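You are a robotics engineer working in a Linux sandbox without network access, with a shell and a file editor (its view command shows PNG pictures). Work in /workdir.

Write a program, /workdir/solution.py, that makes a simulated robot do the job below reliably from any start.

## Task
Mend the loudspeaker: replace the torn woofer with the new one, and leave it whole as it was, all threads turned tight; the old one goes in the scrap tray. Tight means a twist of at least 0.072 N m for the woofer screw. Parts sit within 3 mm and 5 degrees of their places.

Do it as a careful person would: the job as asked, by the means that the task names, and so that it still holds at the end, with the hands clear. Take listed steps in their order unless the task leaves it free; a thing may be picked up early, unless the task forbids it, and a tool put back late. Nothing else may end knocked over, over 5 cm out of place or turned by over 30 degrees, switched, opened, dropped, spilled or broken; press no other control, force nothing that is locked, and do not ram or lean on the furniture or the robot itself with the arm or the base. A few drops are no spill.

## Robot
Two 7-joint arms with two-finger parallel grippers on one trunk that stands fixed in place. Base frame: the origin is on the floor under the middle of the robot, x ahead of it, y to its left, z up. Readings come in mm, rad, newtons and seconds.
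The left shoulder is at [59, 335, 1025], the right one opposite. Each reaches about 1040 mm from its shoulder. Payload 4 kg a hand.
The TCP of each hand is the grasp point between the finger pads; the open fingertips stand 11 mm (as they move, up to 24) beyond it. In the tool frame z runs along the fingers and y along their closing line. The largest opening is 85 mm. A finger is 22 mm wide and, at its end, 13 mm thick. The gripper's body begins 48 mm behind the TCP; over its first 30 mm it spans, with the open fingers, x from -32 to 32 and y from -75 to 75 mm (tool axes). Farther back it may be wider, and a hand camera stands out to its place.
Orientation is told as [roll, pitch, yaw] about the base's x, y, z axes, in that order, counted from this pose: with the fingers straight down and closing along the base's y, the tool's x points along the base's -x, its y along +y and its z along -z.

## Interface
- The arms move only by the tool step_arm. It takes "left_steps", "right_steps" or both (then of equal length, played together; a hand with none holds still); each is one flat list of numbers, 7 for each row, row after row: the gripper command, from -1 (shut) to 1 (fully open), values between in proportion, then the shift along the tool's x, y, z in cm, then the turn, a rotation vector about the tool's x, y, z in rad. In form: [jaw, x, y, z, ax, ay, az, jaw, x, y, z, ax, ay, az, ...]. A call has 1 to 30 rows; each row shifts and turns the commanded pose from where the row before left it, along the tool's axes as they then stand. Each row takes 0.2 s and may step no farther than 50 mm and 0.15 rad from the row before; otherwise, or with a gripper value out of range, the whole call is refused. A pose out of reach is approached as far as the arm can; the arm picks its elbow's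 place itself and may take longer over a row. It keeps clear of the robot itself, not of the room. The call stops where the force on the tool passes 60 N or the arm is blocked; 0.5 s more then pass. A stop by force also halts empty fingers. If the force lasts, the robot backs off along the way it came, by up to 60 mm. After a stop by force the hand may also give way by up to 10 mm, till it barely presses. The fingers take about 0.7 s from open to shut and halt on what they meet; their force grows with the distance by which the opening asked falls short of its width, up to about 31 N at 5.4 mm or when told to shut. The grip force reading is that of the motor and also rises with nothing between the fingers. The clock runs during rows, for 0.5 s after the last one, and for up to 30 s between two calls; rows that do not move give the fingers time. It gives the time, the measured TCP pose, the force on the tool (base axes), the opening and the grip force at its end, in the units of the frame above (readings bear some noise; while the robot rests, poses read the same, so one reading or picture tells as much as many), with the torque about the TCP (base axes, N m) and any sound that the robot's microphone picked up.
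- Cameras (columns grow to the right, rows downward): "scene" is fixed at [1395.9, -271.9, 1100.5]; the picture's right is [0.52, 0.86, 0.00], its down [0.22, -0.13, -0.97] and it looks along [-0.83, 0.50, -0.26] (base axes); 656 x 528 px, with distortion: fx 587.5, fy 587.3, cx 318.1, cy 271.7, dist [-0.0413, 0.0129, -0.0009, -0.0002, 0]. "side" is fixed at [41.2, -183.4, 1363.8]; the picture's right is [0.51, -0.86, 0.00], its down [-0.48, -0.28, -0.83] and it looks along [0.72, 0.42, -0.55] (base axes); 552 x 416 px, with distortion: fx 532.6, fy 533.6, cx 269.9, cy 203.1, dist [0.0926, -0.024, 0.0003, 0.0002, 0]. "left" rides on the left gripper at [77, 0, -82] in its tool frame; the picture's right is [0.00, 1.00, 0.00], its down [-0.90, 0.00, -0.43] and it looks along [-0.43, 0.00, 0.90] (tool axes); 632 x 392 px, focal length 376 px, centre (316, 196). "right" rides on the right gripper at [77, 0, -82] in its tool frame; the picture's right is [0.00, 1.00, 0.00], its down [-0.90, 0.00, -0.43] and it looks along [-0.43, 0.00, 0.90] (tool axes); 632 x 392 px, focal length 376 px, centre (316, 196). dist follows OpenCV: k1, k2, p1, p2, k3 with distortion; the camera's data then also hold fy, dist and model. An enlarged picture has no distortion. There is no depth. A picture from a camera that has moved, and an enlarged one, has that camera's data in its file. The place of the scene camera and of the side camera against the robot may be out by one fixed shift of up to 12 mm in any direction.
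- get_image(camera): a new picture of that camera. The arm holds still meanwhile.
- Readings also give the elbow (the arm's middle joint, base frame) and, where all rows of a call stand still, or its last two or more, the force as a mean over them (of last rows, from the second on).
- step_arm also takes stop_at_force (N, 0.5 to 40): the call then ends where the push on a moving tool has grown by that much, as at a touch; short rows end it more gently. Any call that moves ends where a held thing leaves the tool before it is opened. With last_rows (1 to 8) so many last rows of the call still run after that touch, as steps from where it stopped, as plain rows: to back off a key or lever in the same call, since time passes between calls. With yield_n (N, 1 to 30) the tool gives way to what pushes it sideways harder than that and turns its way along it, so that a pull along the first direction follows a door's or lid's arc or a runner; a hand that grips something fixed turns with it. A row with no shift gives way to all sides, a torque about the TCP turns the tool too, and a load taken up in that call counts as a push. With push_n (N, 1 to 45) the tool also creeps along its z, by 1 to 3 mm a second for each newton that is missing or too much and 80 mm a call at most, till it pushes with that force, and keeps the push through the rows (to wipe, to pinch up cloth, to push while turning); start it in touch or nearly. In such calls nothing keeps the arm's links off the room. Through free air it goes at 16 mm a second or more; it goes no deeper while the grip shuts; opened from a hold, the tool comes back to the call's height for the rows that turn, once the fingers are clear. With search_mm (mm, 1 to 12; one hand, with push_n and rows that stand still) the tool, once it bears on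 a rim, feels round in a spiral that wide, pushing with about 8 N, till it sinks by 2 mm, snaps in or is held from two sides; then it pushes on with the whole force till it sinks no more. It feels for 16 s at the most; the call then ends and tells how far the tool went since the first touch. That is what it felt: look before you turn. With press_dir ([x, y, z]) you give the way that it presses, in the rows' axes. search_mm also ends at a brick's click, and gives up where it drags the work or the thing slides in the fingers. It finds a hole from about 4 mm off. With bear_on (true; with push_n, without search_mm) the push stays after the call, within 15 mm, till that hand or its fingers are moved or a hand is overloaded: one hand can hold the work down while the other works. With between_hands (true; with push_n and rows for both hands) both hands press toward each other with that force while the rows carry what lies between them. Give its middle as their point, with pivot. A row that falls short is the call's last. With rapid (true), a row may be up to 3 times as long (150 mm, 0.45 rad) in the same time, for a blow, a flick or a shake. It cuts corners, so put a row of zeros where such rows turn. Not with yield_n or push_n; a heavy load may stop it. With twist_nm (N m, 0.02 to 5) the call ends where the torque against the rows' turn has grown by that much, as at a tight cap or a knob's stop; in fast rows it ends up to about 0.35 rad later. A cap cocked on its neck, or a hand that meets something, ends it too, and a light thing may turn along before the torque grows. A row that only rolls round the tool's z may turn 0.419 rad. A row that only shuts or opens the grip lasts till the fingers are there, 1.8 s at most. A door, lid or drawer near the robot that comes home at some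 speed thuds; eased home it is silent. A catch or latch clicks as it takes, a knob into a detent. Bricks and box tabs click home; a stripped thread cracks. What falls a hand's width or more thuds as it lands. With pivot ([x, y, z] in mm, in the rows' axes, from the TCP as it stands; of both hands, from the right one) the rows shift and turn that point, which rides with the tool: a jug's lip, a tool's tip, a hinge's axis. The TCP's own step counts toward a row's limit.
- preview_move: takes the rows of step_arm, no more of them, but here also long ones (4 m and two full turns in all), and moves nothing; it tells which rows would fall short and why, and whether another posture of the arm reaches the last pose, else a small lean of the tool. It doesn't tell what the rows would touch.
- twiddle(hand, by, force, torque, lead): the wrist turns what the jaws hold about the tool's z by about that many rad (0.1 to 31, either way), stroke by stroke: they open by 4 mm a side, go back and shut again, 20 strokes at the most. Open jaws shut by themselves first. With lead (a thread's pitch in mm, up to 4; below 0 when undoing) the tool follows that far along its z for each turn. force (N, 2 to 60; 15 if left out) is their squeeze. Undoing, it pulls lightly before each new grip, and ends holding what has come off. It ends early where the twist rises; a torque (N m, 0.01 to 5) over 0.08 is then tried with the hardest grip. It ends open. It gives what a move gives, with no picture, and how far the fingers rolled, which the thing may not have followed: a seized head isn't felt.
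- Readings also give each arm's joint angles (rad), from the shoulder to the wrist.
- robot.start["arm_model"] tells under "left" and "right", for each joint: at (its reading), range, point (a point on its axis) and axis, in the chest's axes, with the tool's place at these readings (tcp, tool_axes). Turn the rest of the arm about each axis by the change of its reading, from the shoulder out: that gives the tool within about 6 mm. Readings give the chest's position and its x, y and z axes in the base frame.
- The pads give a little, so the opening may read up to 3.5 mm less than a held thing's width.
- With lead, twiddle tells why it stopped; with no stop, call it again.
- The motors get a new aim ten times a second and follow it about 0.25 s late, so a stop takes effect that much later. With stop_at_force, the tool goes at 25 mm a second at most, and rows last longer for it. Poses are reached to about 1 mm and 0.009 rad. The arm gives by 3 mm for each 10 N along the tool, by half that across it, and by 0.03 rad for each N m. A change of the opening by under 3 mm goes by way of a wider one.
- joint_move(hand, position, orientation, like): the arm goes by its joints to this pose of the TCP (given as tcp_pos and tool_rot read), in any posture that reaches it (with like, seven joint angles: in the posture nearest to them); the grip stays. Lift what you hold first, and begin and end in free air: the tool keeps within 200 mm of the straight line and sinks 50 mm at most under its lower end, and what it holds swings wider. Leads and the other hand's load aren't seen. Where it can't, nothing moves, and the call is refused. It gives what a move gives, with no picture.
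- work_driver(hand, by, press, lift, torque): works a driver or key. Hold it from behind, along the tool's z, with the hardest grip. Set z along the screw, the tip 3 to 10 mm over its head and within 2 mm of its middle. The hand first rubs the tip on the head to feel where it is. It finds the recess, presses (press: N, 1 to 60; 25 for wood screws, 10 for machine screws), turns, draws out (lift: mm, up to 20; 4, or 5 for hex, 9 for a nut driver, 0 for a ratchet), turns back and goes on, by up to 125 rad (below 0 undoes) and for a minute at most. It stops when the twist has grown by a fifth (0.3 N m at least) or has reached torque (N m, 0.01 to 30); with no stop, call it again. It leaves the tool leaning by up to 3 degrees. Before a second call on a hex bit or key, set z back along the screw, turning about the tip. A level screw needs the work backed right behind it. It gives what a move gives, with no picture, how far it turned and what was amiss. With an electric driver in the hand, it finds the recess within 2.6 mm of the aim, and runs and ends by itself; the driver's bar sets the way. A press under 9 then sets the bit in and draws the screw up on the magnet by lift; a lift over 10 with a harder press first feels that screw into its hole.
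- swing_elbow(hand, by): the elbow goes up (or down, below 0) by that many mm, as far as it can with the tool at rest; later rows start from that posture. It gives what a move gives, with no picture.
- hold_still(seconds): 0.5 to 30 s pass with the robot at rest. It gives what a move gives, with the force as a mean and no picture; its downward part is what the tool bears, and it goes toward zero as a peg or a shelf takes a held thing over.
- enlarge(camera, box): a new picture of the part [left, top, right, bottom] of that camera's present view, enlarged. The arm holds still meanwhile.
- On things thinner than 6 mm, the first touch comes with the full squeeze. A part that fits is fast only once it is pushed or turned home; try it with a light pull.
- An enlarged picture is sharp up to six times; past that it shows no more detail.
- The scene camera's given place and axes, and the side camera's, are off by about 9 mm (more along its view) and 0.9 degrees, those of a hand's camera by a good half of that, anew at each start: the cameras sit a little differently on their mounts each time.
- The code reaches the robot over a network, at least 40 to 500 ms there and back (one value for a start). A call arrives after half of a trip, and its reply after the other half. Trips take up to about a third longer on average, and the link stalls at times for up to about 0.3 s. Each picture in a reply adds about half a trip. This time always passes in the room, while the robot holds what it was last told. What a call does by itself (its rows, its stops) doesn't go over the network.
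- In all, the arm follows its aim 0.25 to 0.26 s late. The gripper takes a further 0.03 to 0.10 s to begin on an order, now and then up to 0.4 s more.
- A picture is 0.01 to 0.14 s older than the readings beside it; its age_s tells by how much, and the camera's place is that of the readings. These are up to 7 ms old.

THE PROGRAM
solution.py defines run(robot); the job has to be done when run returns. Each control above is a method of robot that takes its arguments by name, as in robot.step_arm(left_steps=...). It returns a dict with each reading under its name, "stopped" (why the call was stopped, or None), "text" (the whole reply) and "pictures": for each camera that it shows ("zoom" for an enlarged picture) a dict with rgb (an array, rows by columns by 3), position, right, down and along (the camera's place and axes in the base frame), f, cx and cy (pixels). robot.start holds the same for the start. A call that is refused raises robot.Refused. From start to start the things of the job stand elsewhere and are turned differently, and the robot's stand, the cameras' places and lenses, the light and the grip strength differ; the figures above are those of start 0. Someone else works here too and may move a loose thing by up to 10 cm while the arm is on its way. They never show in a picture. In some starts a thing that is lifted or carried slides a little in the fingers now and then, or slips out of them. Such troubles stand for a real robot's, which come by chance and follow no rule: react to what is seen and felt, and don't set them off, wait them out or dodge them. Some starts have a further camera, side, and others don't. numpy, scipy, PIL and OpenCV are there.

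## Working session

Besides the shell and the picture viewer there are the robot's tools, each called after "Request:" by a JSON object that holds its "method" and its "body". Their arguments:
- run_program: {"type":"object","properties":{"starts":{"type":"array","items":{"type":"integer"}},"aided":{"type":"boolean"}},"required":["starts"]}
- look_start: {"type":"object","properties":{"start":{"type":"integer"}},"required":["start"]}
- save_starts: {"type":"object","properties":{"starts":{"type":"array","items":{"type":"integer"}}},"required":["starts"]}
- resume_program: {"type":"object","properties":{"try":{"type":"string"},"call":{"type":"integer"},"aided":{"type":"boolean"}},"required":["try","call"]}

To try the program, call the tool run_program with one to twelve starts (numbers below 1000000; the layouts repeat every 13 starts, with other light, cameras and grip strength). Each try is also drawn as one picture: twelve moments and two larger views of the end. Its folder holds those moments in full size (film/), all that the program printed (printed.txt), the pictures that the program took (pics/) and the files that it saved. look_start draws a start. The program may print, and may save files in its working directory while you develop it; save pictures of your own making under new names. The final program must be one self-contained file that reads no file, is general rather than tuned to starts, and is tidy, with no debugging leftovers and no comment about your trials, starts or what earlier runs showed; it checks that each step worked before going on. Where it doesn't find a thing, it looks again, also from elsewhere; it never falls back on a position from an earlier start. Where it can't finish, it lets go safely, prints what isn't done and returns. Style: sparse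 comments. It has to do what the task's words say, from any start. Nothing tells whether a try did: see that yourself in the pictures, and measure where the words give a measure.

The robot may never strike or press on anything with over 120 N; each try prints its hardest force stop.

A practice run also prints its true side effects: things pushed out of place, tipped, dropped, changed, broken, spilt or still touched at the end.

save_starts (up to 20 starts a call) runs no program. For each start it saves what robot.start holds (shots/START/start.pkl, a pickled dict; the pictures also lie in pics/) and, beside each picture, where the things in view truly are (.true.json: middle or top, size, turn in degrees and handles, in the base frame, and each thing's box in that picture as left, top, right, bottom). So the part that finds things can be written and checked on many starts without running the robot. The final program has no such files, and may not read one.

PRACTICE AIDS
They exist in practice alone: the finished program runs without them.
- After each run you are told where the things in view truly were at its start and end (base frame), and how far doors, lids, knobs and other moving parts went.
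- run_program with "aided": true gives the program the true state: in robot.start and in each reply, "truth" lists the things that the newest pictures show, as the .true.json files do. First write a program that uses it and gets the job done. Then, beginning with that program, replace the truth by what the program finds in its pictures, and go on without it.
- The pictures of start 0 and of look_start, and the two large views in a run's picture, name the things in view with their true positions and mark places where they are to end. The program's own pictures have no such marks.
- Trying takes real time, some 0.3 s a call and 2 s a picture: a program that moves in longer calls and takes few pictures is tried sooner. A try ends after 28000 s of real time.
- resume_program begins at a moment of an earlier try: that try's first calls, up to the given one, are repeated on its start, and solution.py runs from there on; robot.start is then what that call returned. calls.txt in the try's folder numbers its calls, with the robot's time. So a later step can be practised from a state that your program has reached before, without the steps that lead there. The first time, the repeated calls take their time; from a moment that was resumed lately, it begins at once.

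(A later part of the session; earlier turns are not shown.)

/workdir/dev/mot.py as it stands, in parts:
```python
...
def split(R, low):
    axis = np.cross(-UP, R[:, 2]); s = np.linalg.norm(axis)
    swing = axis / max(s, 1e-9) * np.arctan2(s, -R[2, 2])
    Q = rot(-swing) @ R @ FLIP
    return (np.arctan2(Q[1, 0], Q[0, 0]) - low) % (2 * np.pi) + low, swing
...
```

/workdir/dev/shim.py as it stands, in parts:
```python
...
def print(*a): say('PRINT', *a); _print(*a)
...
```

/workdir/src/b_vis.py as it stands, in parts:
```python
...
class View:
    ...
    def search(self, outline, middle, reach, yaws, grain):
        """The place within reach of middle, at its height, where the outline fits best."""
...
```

Request:
{"method": "run_program", "body": {"starts": [255,256,257,258,259,260,261,262,263,264,265,266]}}

```text
start 255: the program ran to its end; ended at 728 s after 412 calls; force stops 0; side effects: none; picture: runs/072_start255/film.png
truly, at the start (base frame, mm): spare loudspeaker middle [634.0, 77.0, 806.0], turned -10.0 degrees; new woofer middle [408.0, 4.0, 773.0], turned 174.0 degrees; woofer screw middle [583.0, 5.0, 867.0], turned -10.0 degrees; woofer screw middle [596.0, 82.0, 867.0], turned -10.0 degrees; woofer screw middle [660.0, -8.0, 867.0], turned -10.0 degrees; woofer screw middle [673.0, 69.0, 867.0], turned -10.0 degrees; torn woofer middle [628.0, 37.0, 853.0], turned -10.0 degrees; scrap tray top [835.0, 25.0, 744.0], turned 0.0 degrees; electric cross screwdriver middle [376.0, 206.0, 899.0], turned 26.0 degrees; cross screwdriver middle [451.0, 242.0, 841.0], turned 26.0 degrees; way bar (green end pushed in: it drives in; red: o middle [374.0, 210.0, 848.0], slid to -5.0 (shut -5.0, open 5.0); tool block middle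 [414.0, 224.0, 775.0], turned 26.0 degrees
truly, at the end (base frame, mm): spare loudspeaker middle [634.0, 77.0, 806.0], turned -10.0 degrees; new woofer middle [627.0, 37.0, 853.0], turned 170.0 degrees; woofer screw middle [582.0, 6.0, 867.0], turned 163.0 degrees; woofer screw middle [595.0, 83.0, 867.0], turned 79.0 degrees; woofer screw middle [658.0, -8.0, 867.0], turned 86.0 degrees; woofer screw middle [672.0, 69.0, 867.0], turned -63.0 degrees; torn woofer middle [818.0, 30.0, 777.0], turned -5.0 degrees; scrap tray top [835.0, 25.0, 744.0], turned 0.0 degrees; electric cross screwdriver middle [378.0, 206.0, 899.0], turned 26.0 degrees; way bar (green end pushed in: it drives in; red: o middle [375.0, 210.0, 848.0], slid to -5.0 (shut -5.0, open 5.0); cross screwdriver middle [451.0, 242.0, 841.0], turned 26.0 degrees; electric cross screwdriver shaft middle [377.0, 206.0, 795.0], turned to 8176.8 degrees (shut 0.0, open 360.0); tool block middle [414.0, 224.0, 775.0], turned 26.0 degrees
truly, parts that move: way bar (green end pushed in: it drives in; red: o slides from -5 (shut) to 5 (open) mm: -5 at the start, -5 to 5 on the way, -5 at the end; electric cross screwdriver shaft turns from 0 (shut) to 360 (open) degrees: -0 at the start, -0.1 to 17276 on the way, 8176.8 at the end
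done: the new woofer is in, its screws are tight and the torn one is in the scrap tray

start 256: the program ran to its end; ended at 789 s after 402 calls; force stops 0; side effects: none; picture: runs/072_start256/film.png
truly, at the start (base frame, mm): spare loudspeaker middle [640.0, 227.0, 806.0], turned -5.0 degrees; new woofer middle [401.0, 87.0, 773.0], turned 69.0 degrees; woofer screw middle [594.0, 152.0, 867.0], turned -5.0 degrees; woofer screw middle [601.0, 229.0, 867.0], turned -5.0 degrees; woofer screw middle [672.0, 145.0, 867.0], turned -5.0 degrees; woofer screw middle [679.0, 222.0, 867.0], turned -5.0 degrees; torn woofer middle [637.0, 187.0, 853.0], turned -5.0 degrees; scrap tray top [835.0, 125.0, 744.0], turned 0.0 degrees; electric cross screwdriver middle [345.0, 206.0, 899.0], turned -1.0 degrees; cross screwdriver middle [429.0, 204.0, 841.0], turned -1.0 degrees; way bar (green end pushed in: it drives in; red: o middle [345.0, 211.0, 848.0], slid to -5.0 (shut -5.0, open 5.0); electric cross screwdriver shaft middle [345.0, 205.0, 795.0], turned to -0.0 degrees (shut 0.0, open 360.0); tool block middle [388.0, 204.0, 775.0], turned -1.0 degrees; leaflet middle [672.0, 508.0, 873.0], turned 11.0 degrees
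truly, at the end (base frame, mm): spare loudspeaker middle [639.0, 226.0, 806.0], turned -5.0 degrees; new woofer middle [636.0, 186.0, 853.0], turned 84.0 degrees; woofer screw middle [593.0, 151.0, 867.0], turned -31.0 degrees; woofer screw middle [600.0, 229.0, 867.0], turned 53.0 degrees; woofer screw middle [671.0, 144.0, 867.0], turned -37.0 degrees; woofer screw middle [678.0, 222.0, 867.0], turned -72.0 degrees; torn woofer middle [817.0, 129.0, 777.0], turned -1.0 degrees; scrap tray top [835.0, 125.0, 744.0], turned 0.0 degrees; electric cross screwdriver middle [347.0, 204.0, 899.0], turned 0.0 degrees; way bar (green end pushed in: it drives in; red: o middle [346.0, 209.0, 848.0], slid to -5.0 (shut -5.0, open 5.0); cross screwdriver middle [432.0, 202.0, 841.0], turned -1.0 degrees; electric cross screwdriver shaft middle [346.0, 204.0, 795.0], turned to 8419.3 degrees (shut 0.0, open 360.0); tool block middle [388.0, 204.0, 775.0], turned -1.0 degrees
truly, parts that move: way bar (green end pushed in: it drives in; red: o slides from -5 (shut) to 5 (open) mm: -5 at the start, -5 to 5 on the way, -5 at the end; electric cross screwdriver shaft turns from 0 (shut) to 360 (open) degrees: -0 at the start, -0.6 to 17653.5 on the way, 8419.3 at the end
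done: the new woofer is in, its screws are tight and the torn one is in the scrap tray

start 257: the program ran to its end; ended at 768 s after 449 calls; force stops 0; side effects: none; picture: runs/072_start257/film.png
truly, at the start (base frame, mm): spare loudspeaker middle [634.0, 25.0, 806.0], turned 10.0 degrees; new woofer middle [376.0, -28.0, 773.0], turned -70.0 degrees; woofer screw middle [610.0, -60.0, 867.0], turned 10.0 degrees; woofer screw middle [596.0, 17.0, 867.0], turned 10.0 degrees; woofer screw middle [687.0, -46.0, 867.0], turned 10.0 degrees; woofer screw middle [673.0, 31.0, 867.0], turned 10.0 degrees; torn woofer middle [641.0, -15.0, 853.0], turned 10.0 degrees; scrap tray top [835.0, -25.0, 744.0], turned 0.0 degrees; electric cross screwdriver middle [379.0, 178.0, 899.0], turned -16.0 degrees; cross screwdriver middle [459.0, 155.0, 841.0], turned -16.0 degrees; way bar (green end pushed in: it drives in; red: o middle [380.0, 183.0, 848.0], slid to -5.0 (shut -5.0, open 5.0); electric cross screwdriver shaft middle [379.0, 178.0, 795.0], turned to -0.0 degrees (shut 0.0, open 360.0); tool block middle [419.0, 166.0, 775.0], turned -16.0 degrees
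truly, at the end (base frame, mm): spare loudspeaker middle [634.0, 24.0, 806.0], turned 10.0 degrees; new woofer middle [641.0, -16.0, 853.0], turned -80.0 degrees; woofer screw middle [610.0, -60.0, 867.0], turned -29.0 degrees; woofer screw middle [596.0, 17.0, 867.0], turned 108.0 degrees; woofer screw middle [686.0, -47.0, 867.0], turned 107.0 degrees; woofer screw middle [673.0, 30.0, 867.0], turned -169.0 degrees; torn woofer middle [820.0, -19.0, 777.0], turned 18.0 degrees; scrap tray top [835.0, -25.0, 744.0], turned 0.0 degrees; electric cross screwdriver middle [376.0, 181.0, 899.0], turned -16.0 degrees; way bar (green end pushed in: it drives in; red: o middle [378.0, 184.0, 848.0], slid to -5.0 (shut -5.0, open 5.0); cross screwdriver middle [459.0, 156.0, 841.0], turned -16.0 degrees; electric cross screwdriver shaft middle [378.0, 177.0, 795.0], turned to 7718.1 degrees (shut 0.0, open 360.0); tool block middle [419.0, 165.0, 775.0], turned -16.0 degrees
truly, parts that move: way bar (green end pushed in: it drives in; red: o slides from -5 (shut) to 5 (open) mm: -5 at the start, -5 to 5 on the way, -5 at the end; electric cross screwdriver shaft turns from 0 (shut) to 360 (open) degrees: -0 at the start, -0.1 to 16890.8 on the way, 7718.1 at the end
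done: the new woofer is in, its screws are tight and the torn one is in the scrap tray

start 258: the program ran to its end; ended at 878 s after 439 calls; force stops 0; side effects: none; picture: runs/072_start258/film.png
truly, at the start (base frame, mm): spare loudspeaker middle [646.0, 46.0, 806.0], turned 6.0 degrees; new woofer middle [379.0, -31.0, 773.0], turned 40.0 degrees; woofer screw middle [615.0, -37.0, 867.0], turned 6.0 degrees; woofer screw middle [607.0, 41.0, 867.0], turned 6.0 degrees; woofer screw middle [693.0, -28.0, 867.0], turned 6.0 degrees; woofer screw middle [685.0, 49.0, 867.0], turned 6.0 degrees; torn woofer middle [650.0, 6.0, 853.0], turned 6.0 degrees; scrap tray top [835.0, 25.0, 744.0], turned 0.0 degrees; electric cross screwdriver middle [350.0, 110.0, 899.0], turned 25.0 degrees; cross screwdriver middle [426.0, 144.0, 841.0], turned 25.0 degrees; way bar (green end pushed in: it drives in; red: o middle [348.0, 114.0, 848.0], slid to -5.0 (shut -5.0, open 5.0); electric cross screwdriver shaft middle [351.0, 109.0, 795.0], turned to -0.0 degrees (shut 0.0, open 360.0); tool block middle [389.0, 127.0, 775.0], turned 25.0 degrees
truly, at the end (base frame, mm): spare loudspeaker middle [645.0, 46.0, 806.0], turned 6.0 degrees; new woofer middle [650.0, 6.0, 853.0], turned 6.0 degrees; woofer screw middle [615.0, -37.0, 867.0], turned 15.0 degrees; woofer screw middle [607.0, 41.0, 867.0], turned -3.0 degrees; woofer screw middle [692.0, -29.0, 867.0], turned -154.0 degrees; woofer screw middle [684.0, 49.0, 867.0], turned 77.0 degrees; torn woofer middle [817.0, 32.0, 777.0], turned 14.0 degrees; scrap tray top [835.0, 25.0, 744.0], turned 0.0 degrees; electric cross screwdriver middle [352.0, 113.0, 899.0], turned 26.0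 degrees; way bar (green end pushed in: it drives in; red: o middle [349.0, 116.0, 848.0], slid to -5.0 (shut -5.0, open 5.0); cross screwdriver middle [426.0, 145.0, 841.0], turned 25.0 degrees; electric cross screwdriver shaft middle [351.0, 110.0, 795.0], turned to 8480.9 degrees (shut 0.0, open 360.0); tool block middle [389.0, 127.0, 775.0], turned 25.0 degrees
truly, parts that move: way bar (green end pushed in: it drives in; red: o slides from -5 (shut) to 5 (open) mm: -5 at the start, -5 to 5 on the way, -5 at the end; electric cross screwdriver shaft turns from 0 (shut) to 360 (open) degrees: -0 at the start, -0 to 17634 on the way, 8480.9 at the end
done: the new woofer is in, its screws are tight and the torn one is in the scrap tray

start 259: the program ran to its end; ended at 736 s after 376 calls; force stops 0; side effects: none; picture: runs/072_start259/film.png
truly, at the start (base frame, mm): spare loudspeaker middle [646.0, 226.0, 806.0], turned -5.0 degrees; new woofer middle [409.0, 104.0, 773.0], turned -173.0 degrees; woofer screw middle [600.0, 150.0, 867.0], turned -5.0 degrees; woofer screw middle [607.0, 228.0, 867.0], turned -5.0 degrees; woofer screw middle [677.0, 143.0, 867.0], turned -5.0 degrees; woofer screw middle [684.0, 221.0, 867.0], turned -5.0 degrees; torn woofer middle [642.0, 186.0, 853.0], turned -5.0 degrees; scrap tray top [835.0, 125.0, 744.0], turned 0.0 degrees; electric cross screwdriver middle [353.0, 263.0, 899.0], turned 15.0 degrees; cross screwdriver middle [434.0, 284.0, 841.0], turned 15.0 degrees; way bar (green end pushed in: it drives in; red: o middle [352.0, 268.0, 848.0], slid to -5.0 (shut -5.0, open 5.0); electric cross screwdriver shaft middle [353.0, 262.0, 795.0], turned to -0.0 degrees (shut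 0.0, open 360.0); tool block middle [394.0, 273.0, 775.0], turned 15.0 degrees; leaflet middle [770.0, 472.0, 873.0], turned -3.0 degrees
truly, at the end (base frame, mm): spare loudspeaker middle [645.0, 225.0, 806.0], turned -5.0 degrees; new woofer middle [641.0, 185.0, 853.0], turned 175.0 degrees; woofer screw middle [599.0, 150.0, 867.0], turned -110.0 degrees; woofer screw middle [606.0, 228.0, 867.0], turned -7.0 degrees; woofer screw middle [676.0, 143.0, 867.0], turned -126.0 degrees; woofer screw middle [684.0, 220.0, 867.0], turned -132.0 degrees; torn woofer middle [818.0, 129.0, 777.0], turned -3.0 degrees; scrap tray top [835.0, 125.0, 744.0], turned 0.0 degrees; electric cross screwdriver middle [351.0, 263.0, 899.0], turned 16.0 degrees; way bar (green end pushed in: it drives in; red: o middle [351.0, 268.0, 848.0], slid to -5.0 (shut -5.0, open 5.0); cross screwdriver middle [434.0, 284.0, 841.0], turned 15.0 degrees; electric cross screwdriver shaft middle [353.0, 262.0, 795.0], turned to 8015.1 degrees (shut 0.0, open 360.0); tool block middle [394.0, 273.0, 775.0], turned 15.0 degrees
truly, parts that move: way bar (green end pushed in: it drives in; red: o slides from -5 (shut) to 5 (open) mm: -5 at the start, -5 to 5 on the way, -5 at the end; electric cross screwdriver shaft turns from 0 (shut) to 360 (open) degrees: -0 at the start, -0 to 17403 on the way, 8015.1 at the end
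done: the new woofer is in, its screws are tight and the torn one is in the scrap tray

start 260: the program ran to its end; ended at 618 s after 377 calls; force stops 0; side effects: none; picture: runs/072_start260/film.png
truly, at the start (base frame, mm): spare loudspeaker middle [666.0, 184.0, 806.0], turned 2.0 degrees; new woofer middle [462.0, 99.0, 773.0], turned -99.0 degrees; woofer screw middle [630.0, 104.0, 867.0], turned 2.0 degrees; woofer screw middle [627.0, 182.0, 867.0], turned 2.0 degrees; woofer screw middle [708.0, 107.0, 867.0], turned 2.0 degrees; woofer screw middle [705.0, 185.0, 867.0], turned 2.0 degrees; torn woofer middle [667.0, 144.0, 853.0], turned 2.0 degrees; scrap tray top [885.0, 125.0, 744.0], turned 0.0 degrees; electric cross screwdriver middle [426.0, 289.0, 899.0], turned -8.0 degrees; way bar (green end pushed in: it drives in; red: o middle [427.0, 293.0, 848.0], slid to -5.0 (shut -5.0, open 5.0); cross screwdriver middle [509.0, 276.0, 841.0], turned -8.0 degrees; electric cross screwdriver shaft middle [426.0, 288.0, 795.0], turned to -0.0 degrees (shut 0.0, open 360.0); tool block middle [468.0, 282.0, 775.0], turned -8.0 degrees
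truly, at the end (base frame, mm): spare loudspeaker middle [665.0, 183.0, 806.0], turned 1.0 degrees; new woofer middle [666.0, 143.0, 853.0], turned -89.0 degrees; woofer screw middle [628.0, 104.0, 867.0], turned -153.0 degrees; woofer screw middle [626.0, 181.0, 867.0], turned 157.0 degrees; woofer screw middle [706.0, 105.0, 867.0], turned -18.0 degrees; woofer screw middle [704.0, 183.0, 867.0], turned 24.0 degrees; torn woofer middle [868.0, 129.0, 777.0], turned 5.0 degrees; scrap tray top [885.0, 125.0, 744.0], turned 0.0 degrees; electric cross screwdriver middle [427.0, 291.0, 899.0], turned -8.0 degrees; way bar (green end pushed in: it drives in; red: o middle [427.0, 295.0, 848.0], slid to -5.0 (shut -5.0, open 5.0); cross screwdriver middle [508.0, 277.0, 841.0], turned -8.0 degrees; electric cross screwdriver shaft middle [426.0, 288.0, 795.0], turned to 7582.8 degrees (shut 0.0, open 360.0); tool block middle [467.0, 282.0, 775.0], turned -8.0 degrees; leaflet middle [777.0, 476.0, 873.0], turned 5.0 degrees
truly, parts that move: way bar (green end pushed in: it drives in; red: o slides from -5 (shut) to 5 (open) mm: -5 at the start, -5 to 5 on the way, -5 at the end; electric cross screwdriver shaft turns from 0 (shut) to 360 (open) degrees: -0 at the start, -0 to 16623.5 on the way, 7582.8 at the end
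done: the new woofer is in, its screws are tight and the torn one is in the scrap tray

start 261: the program ran to its end; ended at 770 s after 429 calls; force stops 0; side effects: none; picture: runs/072_start261/film.png
truly, at the start (base frame, mm): spare loudspeaker middle [634.0, 93.0, 806.0], turned 2.0 degrees; new woofer middle [437.0, -4.0, 773.0], turned 90.0 degrees; woofer screw middle [597.0, 13.0, 867.0], turned 2.0 degrees; woofer screw middle [595.0, 91.0, 867.0], turned 2.0 degrees; woofer screw middle [675.0, 15.0, 867.0], turned 2.0 degrees; woofer screw middle [673.0, 93.0, 867.0], turned 2.0 degrees; torn woofer middle [635.0, 53.0, 853.0], turned 2.0 degrees; scrap tray top [835.0, 25.0, 744.0], turned 0.0 degrees; electric cross screwdriver middle [362.0, 232.0, 899.0], turned 5.0 degrees; cross screwdriver middle [445.0, 238.0, 841.0], turned 5.0 degrees; way bar (green end pushed in: it drives in; red: o middle [361.0, 237.0, 848.0], slid to -5.0 (shut -5.0, open 5.0); electric cross screwdriver shaft middle [362.0, 231.0, 795.0], turned to -0.0 degrees (shut 0.0, open 360.0); tool block middle [404.0, 235.0, 775.0], turned 5.0 degrees
truly, at the end (base frame, mm): spare loudspeaker middle [633.0, 93.0, 806.0], turned 1.0 degrees; new woofer middle [634.0, 53.0, 853.0], turned 91.0 degrees; woofer screw middle [596.0, 13.0, 867.0], turned -40.0 degrees; woofer screw middle [594.0, 91.0, 867.0], turned -112.0 degrees; woofer screw middle [674.0, 15.0, 867.0], turned -81.0 degrees; woofer screw middle [672.0, 93.0, 867.0], turned 166.0 degrees; torn woofer middle [817.0, 32.0, 777.0], turned 6.0 degrees; scrap tray top [835.0, 25.0, 744.0], turned 0.0 degrees; electric cross screwdriver middle [365.0, 233.0, 899.0], turned 5.0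 degrees; way bar (green end pushed in: it drives in; red: o middle [363.0, 237.0, 848.0], slid to -5.0 (shut -5.0, open 5.0); cross screwdriver middle [446.0, 239.0, 841.0], turned 5.0 degrees; electric cross screwdriver shaft middle [363.0, 232.0, 795.0], turned to 7330.8 degrees (shut 0.0, open 360.0); tool block middle [405.0, 235.0, 775.0], turned 5.0 degrees
truly, parts that move: way bar (green end pushed in: it drives in; red: o slides from -5 (shut) to 5 (open) mm: -5 at the start, -5 to 5 on the way, -5 at the end; electric cross screwdriver shaft turns from 0 (shut) to 360 (open) degrees: -0 at the start, -0.1 to 16569 on the way, 7330.8 at the end
done: the new woofer is in, its screws are tight and the torn one is in the scrap tray

start 262: the program ran to its end; ended at 697 s after 402 calls; force stops 0; side effects: none; picture: runs/072_start262/film.png
truly, at the start (base frame, mm): spare loudspeaker middle [627.0, 62.0, 806.0], turned 3.0 degrees; new woofer middle [450.0, 13.0, 773.0], turned 150.0 degrees; woofer screw middle [593.0, -19.0, 867.0], turned 3.0 degrees; woofer screw middle [589.0, 58.0, 867.0], turned 3.0 degrees; woofer screw middle [671.0, -15.0, 867.0], turned 3.0 degrees; woofer screw middle [666.0, 63.0, 867.0], turned 3.0 degrees; torn woofer middle [630.0, 22.0, 853.0], turned 3.0 degrees; scrap tray top [835.0, 25.0, 744.0], turned 0.0 degrees; cross screwdriver middle [423.0, 211.0, 841.0], turned 34.0 degrees; electric cross screwdriver middle [353.0, 166.0, 899.0], turned 34.0 degrees; way bar (green end pushed in: it drives in; red: o middle [350.0, 169.0, 848.0], slid to -5.0 (shut -5.0, open 5.0); electric cross screwdriver shaft middle [353.0, 165.0, 795.0], turned to -0.0 degrees (shut 0.0, open 360.0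); tool block middle [388.0, 188.0, 775.0], turned 34.0 degrees
truly, at the end (base frame, mm): spare loudspeaker middle [627.0, 61.0, 806.0], turned 3.0 degrees; new woofer middle [628.0, 21.0, 853.0], turned -177.0 degrees; woofer screw middle [591.0, -19.0, 867.0], turned 130.0 degrees; woofer screw middle [588.0, 59.0, 867.0], turned 110.0 degrees; woofer screw middle [669.0, -15.0, 867.0], turned -68.0 degrees; woofer screw middle [666.0, 62.0, 867.0], turned -5.0 degrees; torn woofer middle [817.0, 30.0, 777.0], turned 10.0 degrees; scrap tray top [835.0, 25.0, 744.0], turned 0.0 degrees; electric cross screwdriver middle [353.0, 166.0, 899.0], turned 34.0 degrees; way bar (green end pushed in: it drives in; red: o middle [350.0, 170.0, 848.0], slid to -5.0 (shut -5.0, open 5.0); cross screwdriver middle [421.0, 212.0, 841.0], turned 34.0 degrees; electric cross screwdriver shaft middle [353.0, 165.0, 795.0], turned to 7343.9 degrees (shut 0.0, open 360.0); tool block middle [388.0, 188.0, 775.0], turned 34.0 degrees
truly, parts that move: way bar (green end pushed in: it drives in; red: o slides from -5 (shut) to 5 (open) mm: -5 at the start, -5 to 5 on the way, -5 at the end; electric cross screwdriver shaft turns from 0 (shut) to 360 (open) degrees: -0 at the start, -0 to 16596.9 on the way, 7343.9 at the end
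done: the new woofer is in, its screws are tight and the torn one is in the scrap tray

start 263: the program ran to its end; ended at 745 s after 388 calls; force stops 0; side effects: none; picture: runs/072_start263/film.png
truly, at the start (base frame, mm): spare loudspeaker middle [682.0, 142.0, 806.0], turned 0.0 degrees; new woofer middle [503.0, 65.0, 773.0], turned -152.0 degrees; woofer screw middle [643.0, 141.0, 867.0], turned 0.0 degrees; woofer screw middle [721.0, 63.0, 867.0], turned 0.0 degrees; woofer screw middle [721.0, 141.0, 867.0], turned 0.0 degrees; torn woofer middle [682.0, 102.0, 853.0], turned 0.0 degrees; scrap tray top [885.0, 75.0, 744.0], turned 0.0 degrees; electric cross screwdriver middle [439.0, 231.0, 899.0], turned 22.0 degrees; way bar (green end pushed in: it drives in; red: o middle [438.0, 236.0, 848.0], slid to -5.0 (shut -5.0, open 5.0); cross screwdriver middle [517.0, 261.0, 841.0], turned 22.0 degrees; tool block middle [479.0, 246.0, 775.0], turned 22.0 degrees
truly, at the end (base frame, mm): spare loudspeaker middle [682.0, 142.0, 806.0], turned 0.0 degrees; new woofer middle [682.0, 103.0, 853.0], turned 179.0 degrees; woofer screw middle [721.0, 63.0, 867.0], turned -97.0 degrees; woofer screw middle [721.0, 141.0, 867.0], turned -30.0 degrees; torn woofer middle [869.0, 80.0, 777.0], turned 2.0 degrees; scrap tray top [885.0, 75.0, 744.0], turned 0.0 degrees; electric cross screwdriver middle [440.0, 233.0, 899.0], turned 22.0 degrees; way bar (green end pushed in: it drives in; red: o middle [438.0, 237.0, 848.0], slid to -5.0 (shut -5.0, open 5.0); cross screwdriver middle [516.0, 262.0, 841.0], turned 22.0 degrees; electric cross screwdriver shaft middle [439.0, 231.0, 795.0], turned to 8544.9 degrees (shut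 0.0, open 360.0); tool block middle [478.0, 246.0, 775.0], turned 22.0 degrees
truly, parts that move: way bar (green end pushed in: it drives in; red: o slides from -5 (shut) to 5 (open) mm: -5 at the start, -5 to 5 on the way, -5 at the end; electric cross screwdriver shaft turns from 0 (shut) to 360 (open) degrees: -0 at the start, -0.4 to 17619.9 on the way, 8544.9 at the end
done: the new woofer is in, its screws are tight and the torn one is in the scrap tray

start 264: the program ran to its end; ended at 775 s after 451 calls; force stops 0; side effects: none; picture: runs/072_start264/film.png
truly, at the start (base frame, mm): spare loudspeaker middle [633.0, 41.0, 806.0], turned -9.0 degrees; new woofer middle [409.0, -37.0, 773.0], turned -136.0 degrees; woofer screw middle [581.0, -30.0, 867.0], turned -9.0 degrees; woofer screw middle [594.0, 47.0, 867.0], turned -9.0 degrees; woofer screw middle [658.0, -43.0, 867.0], turned -9.0 degrees; torn woofer middle [626.0, 2.0, 853.0], turned -9.0 degrees; scrap tray top [835.0, -25.0, 744.0], turned 0.0 degrees; electric cross screwdriver middle [380.0, 166.0, 899.0], turned -2.0 degrees; cross screwdriver middle [463.0, 162.0, 841.0], turned -2.0 degrees; way bar (green end pushed in: it drives in; red: o middle [380.0, 171.0, 848.0], slid to -5.0 (shut -5.0, open 5.0); tool block middle [422.0, 163.0, 775.0], turned -2.0 degrees
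truly, at the end (base frame, mm): spare loudspeaker middle [632.0, 41.0, 806.0], turned -10.0 degrees; new woofer middle [626.0, 1.0, 853.0], turned -100.0 degrees; torn woofer middle [819.0, -18.0, 777.0], turned -6.0 degrees; scrap tray top [835.0, -25.0, 744.0], turned 0.0 degrees; electric cross screwdriver middle [383.0, 164.0, 899.0], turned -2.0 degrees; way bar (green end pushed in: it drives in; red: o middle [382.0, 169.0, 848.0], slid to -5.0 (shut -5.0, open 5.0); cross screwdriver middle [464.0, 161.0, 841.0], turned -2.0 degrees; electric cross screwdriver shaft middle [380.0, 165.0, 795.0], turned to 7545.9 degrees (shut 0.0, open 360.0); tool block middle [422.0, 163.0, 775.0], turned -2.0 degrees
truly, parts that move: way bar (green end pushed in: it drives in; red: o slides from -5 (shut) to 5 (open) mm: -5 at the start, -5 to 5 on the way, -5 at the end; electric cross screwdriver shaft turns from 0 (shut) to 360 (open) degrees: -0 at the start, -0 to 16633.9 on the way, 7545.9 at the end
done: the new woofer is in, its screws are tight and the torn one is in the scrap tray

start 265: the program ran to its end; ended at 763 s after 376 calls; force stops 0; side effects: none; picture: runs/072_start265/film.png
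truly, at the start (base frame, mm): spare loudspeaker middle [567.0, -24.0, 806.0], turned -2.0 degrees; new woofer middle [325.0, -67.0, 773.0], turned -56.0 degrees; woofer screw middle [526.0, -102.0, 867.0], turned -2.0 degrees; woofer screw middle [528.0, -24.0, 867.0], turned -2.0 degrees; woofer screw middle [604.0, -105.0, 867.0], turned -2.0 degrees; woofer screw middle [606.0, -27.0, 867.0], turned -2.0 degrees; torn woofer middle [566.0, -64.0, 853.0], turned -2.0 degrees; scrap tray top [785.0, -75.0, 744.0], turned 0.0 degrees; electric cross screwdriver middle [302.0, 128.0, 899.0], turned -22.0 degrees; cross screwdriver middle [379.0, 96.0, 841.0], turned -22.0 degrees; way bar (green end pushed in: it drives in; red: o middle [304.0, 133.0, 848.0], slid to -5.0 (shut -5.0, open 5.0); tool block middle [341.0, 112.0, 775.0], turned -22.0 degrees; leaflet middle [692.0, 236.0, 873.0], turned -7.0 degrees
truly, at the end (base frame, mm): spare loudspeaker middle [566.0, -24.0, 806.0], turned -3.0 degrees; new woofer middle [564.0, -65.0, 853.0], turned -93.0 degrees; woofer screw middle [523.0, -101.0, 867.0], turned -116.0 degrees; woofer screw middle [527.0, -23.0, 867.0], turned -167.0 degrees; woofer screw middle [601.0, -105.0, 867.0], turned 167.0 degrees; woofer screw middle [605.0, -27.0, 867.0], turned -86.0 degrees; torn woofer middle [770.0, -67.0, 777.0], turned 7.0 degrees; scrap tray top [785.0, -75.0, 744.0], turned 0.0 degrees; electric cross screwdriver middle [303.0, 127.0, 899.0], turned -22.0 degrees; way bar (green end pushed in: it drives in; red: o middle [304.0, 132.0, 848.0], slid to -5.0 (shut -5.0, open 5.0); cross screwdriver middle [380.0, 97.0, 841.0], turned -22.0 degrees; electric cross screwdriver shaft middle [302.0, 127.0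, 795.0], turned to 8178.9 degrees (shut 0.0, open 360.0); tool block middle [341.0, 112.0, 775.0], turned -22.0 degrees
truly, parts that move: way bar (green end pushed in: it drives in; red: o slides from -5 (shut) to 5 (open) mm: -5 at the start, -5 to 5 on the way, -5 at the end; electric cross screwdriver shaft turns from 0 (shut) to 360 (open) degrees: -0 at the start, -0.1 to 17338.3 on the way, 8178.9 at the end
done: the new woofer is in, its screws are tight and the torn one is in the scrap tray

start 266: the program ran to its end; ended at 705 s after 414 calls; force stops 0; side effects: none; picture: runs/072_start266/film.png
truly, at the start (base frame, mm): spare loudspeaker middle [639.0, 80.0, 806.0], turned 0.0 degrees; new woofer middle [441.0, 21.0, 773.0], turned -177.0 degrees; woofer screw middle [600.0, 1.0, 867.0], turned 0.0 degrees; woofer screw middle [600.0, 79.0, 867.0], turned 0.0 degrees; woofer screw middle [678.0, 1.0, 867.0], turned 0.0 degrees; woofer screw middle [678.0, 79.0, 867.0], turned 0.0 degrees; torn woofer middle [639.0, 40.0, 853.0], turned 0.0 degrees; scrap tray top [835.0, 25.0, 744.0], turned 0.0 degrees; electric cross screwdriver middle [379.0, 214.0, 899.0], turned -16.0 degrees; cross screwdriver middle [459.0, 191.0, 841.0], turned -16.0 degrees; way bar (green end pushed in: it drives in; red: o middle [380.0, 219.0, 848.0], slid to -5.0 (shut -5.0, open 5.0); electric cross screwdriver shaft middle [378.0, 214.0, 795.0], turned to -0.0 degrees (shut 0.0, open 360.0); tool block middle [419.0, 202.0, 775.0], turned -16.0 degrees
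truly, at the end (base frame, mm): spare loudspeaker middle [638.0, 79.0, 806.0], turned 0.0 degrees; new woofer middle [637.0, 39.0, 853.0], turned 180.0 degrees; woofer screw middle [599.0, 1.0, 867.0], turned -112.0 degrees; woofer screw middle [599.0, 79.0, 867.0], turned -148.0 degrees; woofer screw middle [677.0, 0.0, 867.0], turned -150.0 degrees; woofer screw middle [677.0, 78.0, 867.0], turned 19.0 degrees; torn woofer middle [818.0, 30.0, 777.0], turned 2.0 degrees; scrap tray top [835.0, 25.0, 744.0], turned 0.0 degrees; electric cross screwdriver middle [377.0, 217.0, 899.0], turned -16.0 degrees; way bar (green end pushed in: it drives in; red: o middle [379.0, 221.0, 848.0], slid to -5.0 (shut -5.0, open 5.0); cross screwdriver middle [457.0, 191.0, 841.0], turned -16.0 degrees; electric cross screwdriver shaft middle [377.0, 214.0, 795.0], turned to 7092.6 degrees (shut 0.0, open 360.0); tool block middle [418.0, 202.0, 775.0], turned -16.0 degrees
truly, parts that move: way bar (green end pushed in: it drives in; red: o slides from -5 (shut) to 5 (open) mm: -5 at the start, -5 to 5 on the way, -5 at the end; electric cross screwdriver shaft turns from 0 (shut) to 360 (open) degrees: -0 at the start, -0.2 to 16218.3 on the way, 7092.6 at the end
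done: the new woofer is in, its screws are tight and the torn one is in the scrap tray
```

View /workdir/runs/072_start264/film.png

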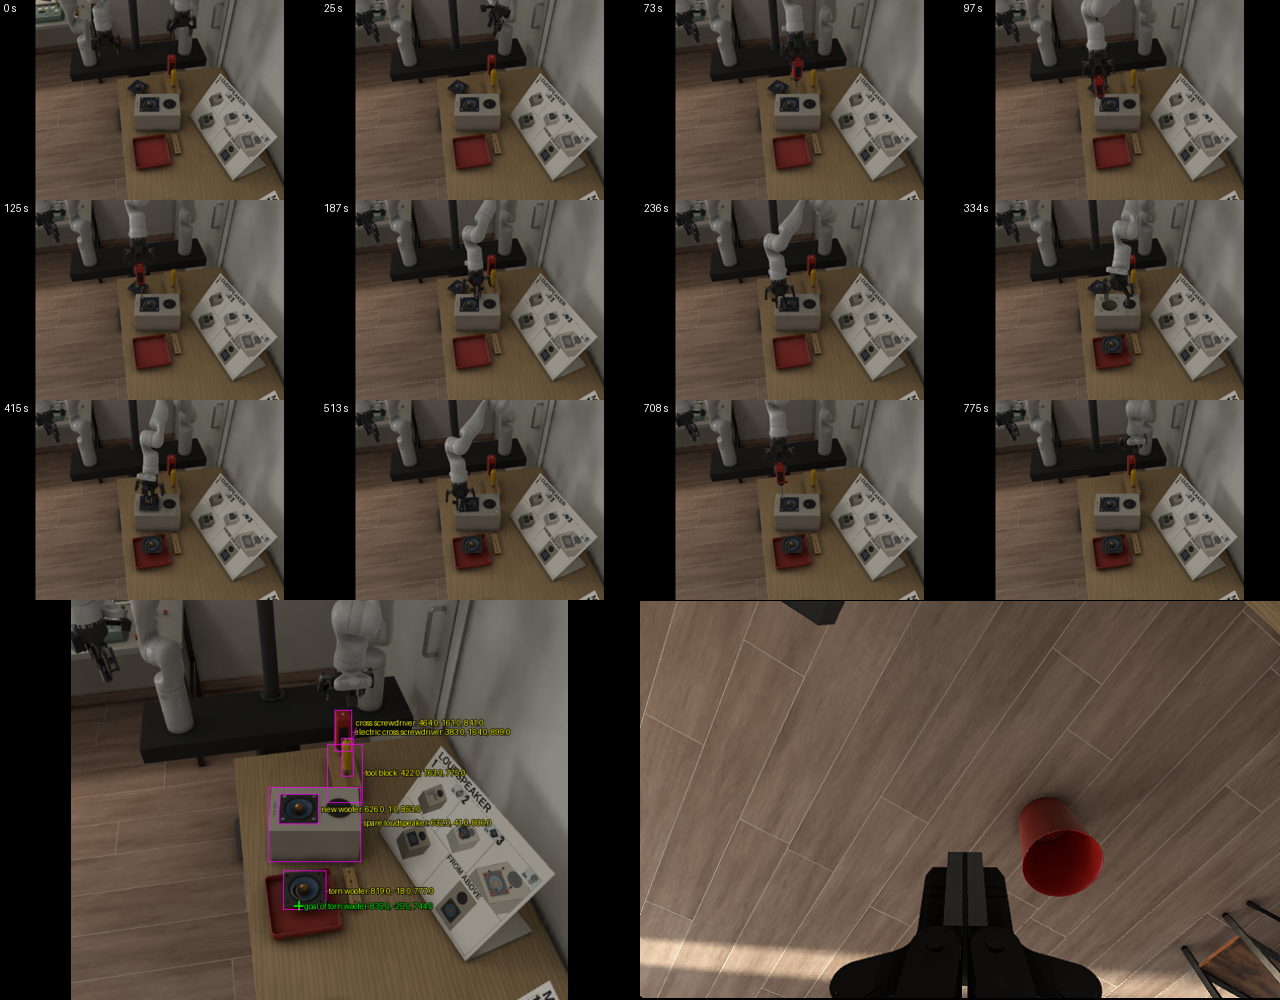

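```bash
cd /workdir && for s in 263 264; do ls runs/072_start$s runs/072_start$s/film | tr '\n' ' '; echo; ls runs/072_start$s/pics | grep png | tail -14 | tr '\n' ' '; echo; done; tail -45 runs/072_start264/calls.txt | cut -c1-150
```

```text
runs/072_start263: calls.txt film film.png pics printed.txt solution.py  runs/072_start263/film: 00_0s.png 01_25s.png 02_71s.png 03_102s.png 04_135s.png 05_172s.png 06_239s.png 07_300s.png 08_378s.png 09_469s.png 10_645s.png 11_745s.png 
357_left.png 362_left.png 366_left.png 377_left.png 388_left.png 396_left.png 406_left.png 407_zoom.png 409_left.png 416_left.png 417_left.png 419_left.png 426_left.png 427_left.png 
runs/072_start264: calls.txt film film.png pics printed.txt solution.py  runs/072_start264/film: 00_0s.png 01_25s.png 02_73s.png 03_97s.png 04_125s.png 05_187s.png 06_236s.png 07_334s.png 08_415s.png 09_513s.png 10_708s.png 11_775s.png 
421_left.png 428_left.png 432_left.png 441_left.png 451_left.png 461_left.png 473_left.png 474_zoom.png 476_left.png 480_left.png 481_left.png 483_left.png 490_left.png 491_left.png 
407 688.8 s step_arm
408 691.0 s step_arm
409 693.3 s step_arm
410 699.0 s step_arm
411 700.7 s step_arm
412 702.8 s step_arm
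413 704.8 s step_arm
414 705.0 s get_image
415 706.4 s step_arm
416 707.5 s step_arm
417 708.7 s step_arm
418 710.9 s step_arm
419 713.3 s step_arm
420 718.5 s step_arm
421 720.4 s step_arm
422 722.5 s step_arm
423 729.3 s step_arm
424 730.8 s step_arm
425 731.0 s get_image
426 731.5 s enlarge
427 733.3 s step_arm
428 733.6 s get_image
429 735.3 s step_arm
430 739.0 s step_arm
431 740.2 s step_arm
432 740.4 s get_image
433 740.8 s get_image
434 742.8 s step_arm
435 743.0 s get_image
436 747.3 s step_arm
437 749.3 s step_arm
438 750.4 s step_arm
439 753.8 s step_arm
440 758.5 s step_arm
441 758.7 s get_image
442 759.1 s get_image
443 761.1 s step_arm
444 763.8 s step_arm
445 765.6 s step_arm
446 767.3 s step_arm
447 769.2 s step_arm
448 770.6 s step_arm
449 772.7 s step_arm
450 774.1 s step_arm
451 775.2 s step_arm
```

```bash
cd /workdir && python - <<'E'
from PIL import Image
ims=[]
for s,names in ((263,['396_left','406_left']),(264,['461_left','473_left'])):
    for n in names: ims.append(Image.open(f'runs/072_start{s}/pics/{n}.png').convert('RGB').resize((632,392)))
W=Image.new('RGB',(1264,784+420))
for i,im in enumerate(ims): W.paste(im,((i%2)*632,(i//2)*392))
for i,(s,f) in enumerate(((263,'11_745s'),(264,'11_775s'))):
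    im=Image.open(f'runs/072_start{s}/film/{f}.png').convert('RGB'); w,h=im.size; print(w,h)
    W.paste(im.crop((int(w*.3),int(h*.38),int(w*.7),int(h*.72))).resize((632,420),Image.LANCZOS),(i*632,784))
W.save('/tmp/check72.png')
E
```

```text
640 400
640 400
```

View /tmp/check72.png

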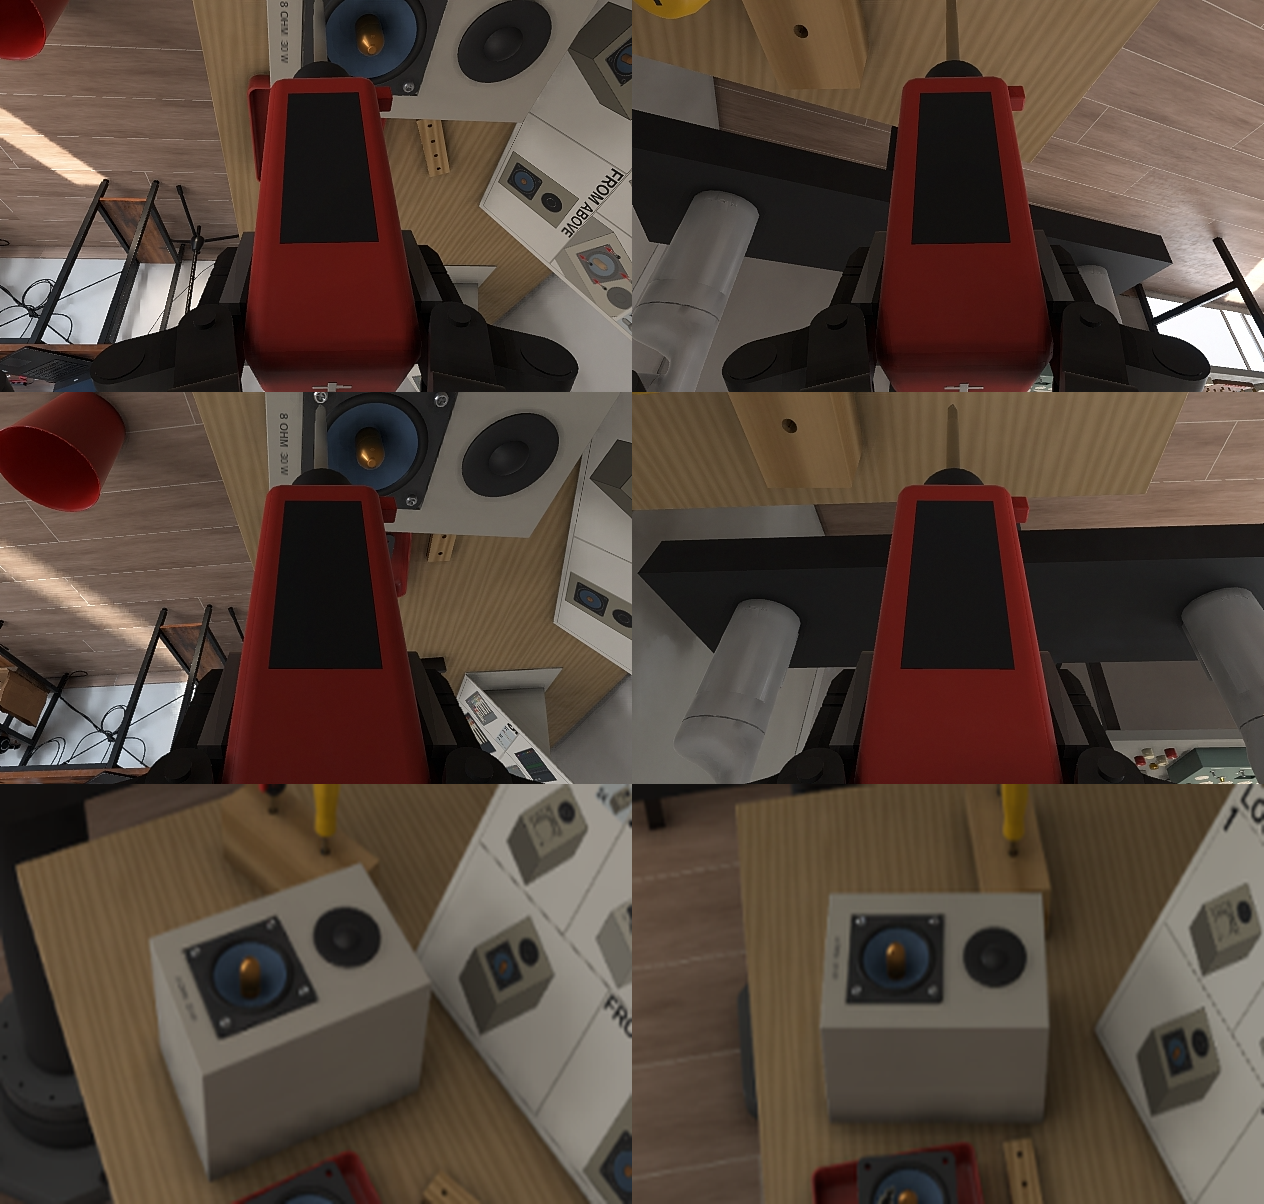

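```bash
cd /workdir && cat runs/072_start264/pics/473_left.json | head -c 400; echo; python - <<'E'
import glob,json,re,collections
for d in sorted(glob.glob('runs/067_start*')+glob.glob('runs/072_start*')):
    c=[l.split() for l in open(d+'/calls.txt') if re.match(r'\d',l)]
    n=collections.Counter(x[-1] for x in c)
    seq=''.join({'get_image':'i','enlarge':'z','step_arm':'.','joint_move':'j'}.get(x[-1],'?') for x in c)
    print(d[5:],len(c),'img',n['get_image'],'zoom',n['enlarge'],re.sub(r'\.','',seq)[10:])
E
```

```text
{"position": [509.0, 39.3, 1088.7], "right": [-0.0453, -0.999, -0.0036], "down": [-0.6573, 0.0271, 0.7531], "along": [-0.7522, 0.0365, -0.6578], "f": 376.0, "cx": 316.0, "cy": 196.0, "age_s": 0.022}
067_start243 407 img 49 zoom 36 zzziiiiiiiiiiziiiizzzizzzizzzizzziiiiiiiiiiizzzizzzizzzizzziiiiiiiiiiiziiiiii
067_start244 398 img 49 zoom 36 zzziiiiiiiiiiziiiizzzizzzizzzizzziiiiiiiiiiizzzizzzizzzizzziiiiiiiiiiiziiiiii
067_start245 390 img 49 zoom 36 zzziiiiiiiiiiziiiizzzizzzizzzizzziiiiiiiiiiizzzizzzizzzizzziiiiiiiiiiiziiiiii
067_start246 399 img 50 zoom 36 zzziiiiiiiiiiziiiizzzizzzizzzizzziiiiiiiiiiizzzizzzizzzizzziiiiiiiiiiiiziiiiii
067_start247 382 img 49 zoom 36 zzziiiiiiiiiiziiiizzzizzzizzzizzziiiiiiiiiiizzzizzzizzzizzziiiiiiiiiiiziiiiii
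067_start248 401 img 49 zoom 36 zzziiiiiiiiiiziiiizzzizzzizzzizzziiiiiiiiiiizzzizzzizzzizzziiiiiiiiiiiziiiiii
067_start249 384 img 51 zoom 36 zzziiiiiiiiiiziiiizzzizzzizzzizzziiiiiiiiiiiiizzzizzzizzzizzziiiiiiiiiiiziiiiii
067_start250 386 img 49 zoom 36 zzziiiiiiiiiiziiiizzzizzzizzzizzziiiiiiiiiiizzzizzzizzzizzziiiiiiiiiiiziiiiii
067_start251 370 img 49 zoom 36 zzziiiiiiiiiiziiiizzzizzzizzzizzziiiiiiiiiiizzzizzzizzzizzziiiiiiiiiiiziiiiii
067_start252 366 img 49 zoom 36 zzziiiiiiiiiiziiiizzzizzzizzzizzziiiiiiiiiiizzzizzzizzzizzziiiiiiiiiiiziiiiii
067_start253 416 img 50 zoom 36 zzziiiiiiiiiiziiiizzzizzzizzzizzziiiiiiiiiiizzzizzzizzzizzziiiiiiiiiiiiziiiiii
067_start254 368 img 49 zoom 36 zzziiiiiiiiiiziiiizzzizzzizzzizzziiiiiiiiiiizzzizzzizzzizzziiiiiiiiiiiziiiiii
072_start255 412 img 49 zoom 36 zzziiiiiiiiiiziiiizzzizzzizzzizzziiiiiiiiiiizzzizzzizzzizzziiiiiiiiiiiziiiiii
072_start256 402 img 51 zoom 36 zzziiiiiiiiiiziiiizzzizzzizzzizzziiiiiiiiiiizzzizzzizzzizzziiiiiiiiiiiiiziiiiii
072_start257 449 img 51 zoom 36 zzziiiiiiiiiiiziiiizzzizzzizzzizzziiiiiiiiiiiizzzizzzizzzizzziiiiiiiiiiiziiiiii
072_start258 439 img 54 zoom 36 zzziiiiiiiiiiiiziiiizzzizzzizzzizzziiiiiiiiiiiiiizzzizzzizzzizzziiiiiiiiiiiziiiiii
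072_start259 376 img 49 zoom 36 zzziiiiiiiiiiziiiizzzizzzizzzizzziiiiiiiiiiizzzizzzizzzizzziiiiiiiiiiiziiiiii
072_start260 377 img 49 zoom 36 zzziiiiiiiiiiziiiizzzizzzizzzizzziiiiiiiiiiizzzizzzizzzizzziiiiiiiiiiiziiiiii
072_start261 429 img 50 zoom 36 zzziiiiiiiiiiziiiizzzizzzizzzizzziiiiiiiiiiiizzzizzzizzzizzziiiiiiiiiiiziiiiii
072_start262 402 img 49 zoom 36 zzziiiiiiiiiiziiiizzzizzzizzzizzziiiiiiiiiiizzzizzzizzzizzziiiiiiiiiiiziiiiii
072_start263 388 img 49 zoom 36 zzziiiiiiiiiiziiiizzzizzzizzzizzziiiiiiiiiiizzzizzzizzzizzziiiiiiiiiiiziiiiii
072_start264 451 img 50 zoom 36 zzziiiiiiiiiiziiiizzzizzzizzzizzziiiiiiiiiiiizzzizzzizzzizzziiiiiiiiiiiziiiiii
072_start265 376 img 49 zoom 36 zzziiiiiiiiiiziiiizzzizzzizzzizzziiiiiiiiiiizzzizzzizzzizzziiiiiiiiiiiziiiiii
072_start266 414 img 53 zoom 36 zzziiiiiiiiiiziiiizzzizzzizzzizzziiiiiiiiiiiiiiizzzizzzizzzizzziiiiiiiiiiiziiiiii
```

```bash
cd /workdir && python - <<'E'
from PIL import Image, ImageDraw
import glob,re
rows=[]
for d in ('072_start266','072_start258','067_start249'):
    fs=sorted(f for f in glob.glob(f'runs/{d}/pics/*.png') if re.search(r'_(left|zoom)\.png',f))
    z=[i for i,f in enumerate(fs) if 'zoom' in f]
    a,b=z[22],z[23]
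    rows.append((d,fs[a+1:b]))
W=Image.new('RGB',(5*316,sum((len(r)+4)//5 for _,r in rows)*196)); y=0
for d,r in rows:
    for i,f in enumerate(r):
        im=Image.open(f).convert('RGB').resize((316,196)); ImageDraw.Draw(im).text((3,3),d[-3:]+' '+f.split('/')[-1][:3],fill=(255,255,0)); W.paste(im,((i%5)*316,y+(i//5)*196))
    y+=(len(r)+4)//5*196
W.save('/tmp/woofer72.png'); print(W.size,[len(r) for _,r in rows])
E
```

```text
(1580, 1764) [15, 14, 13]
```

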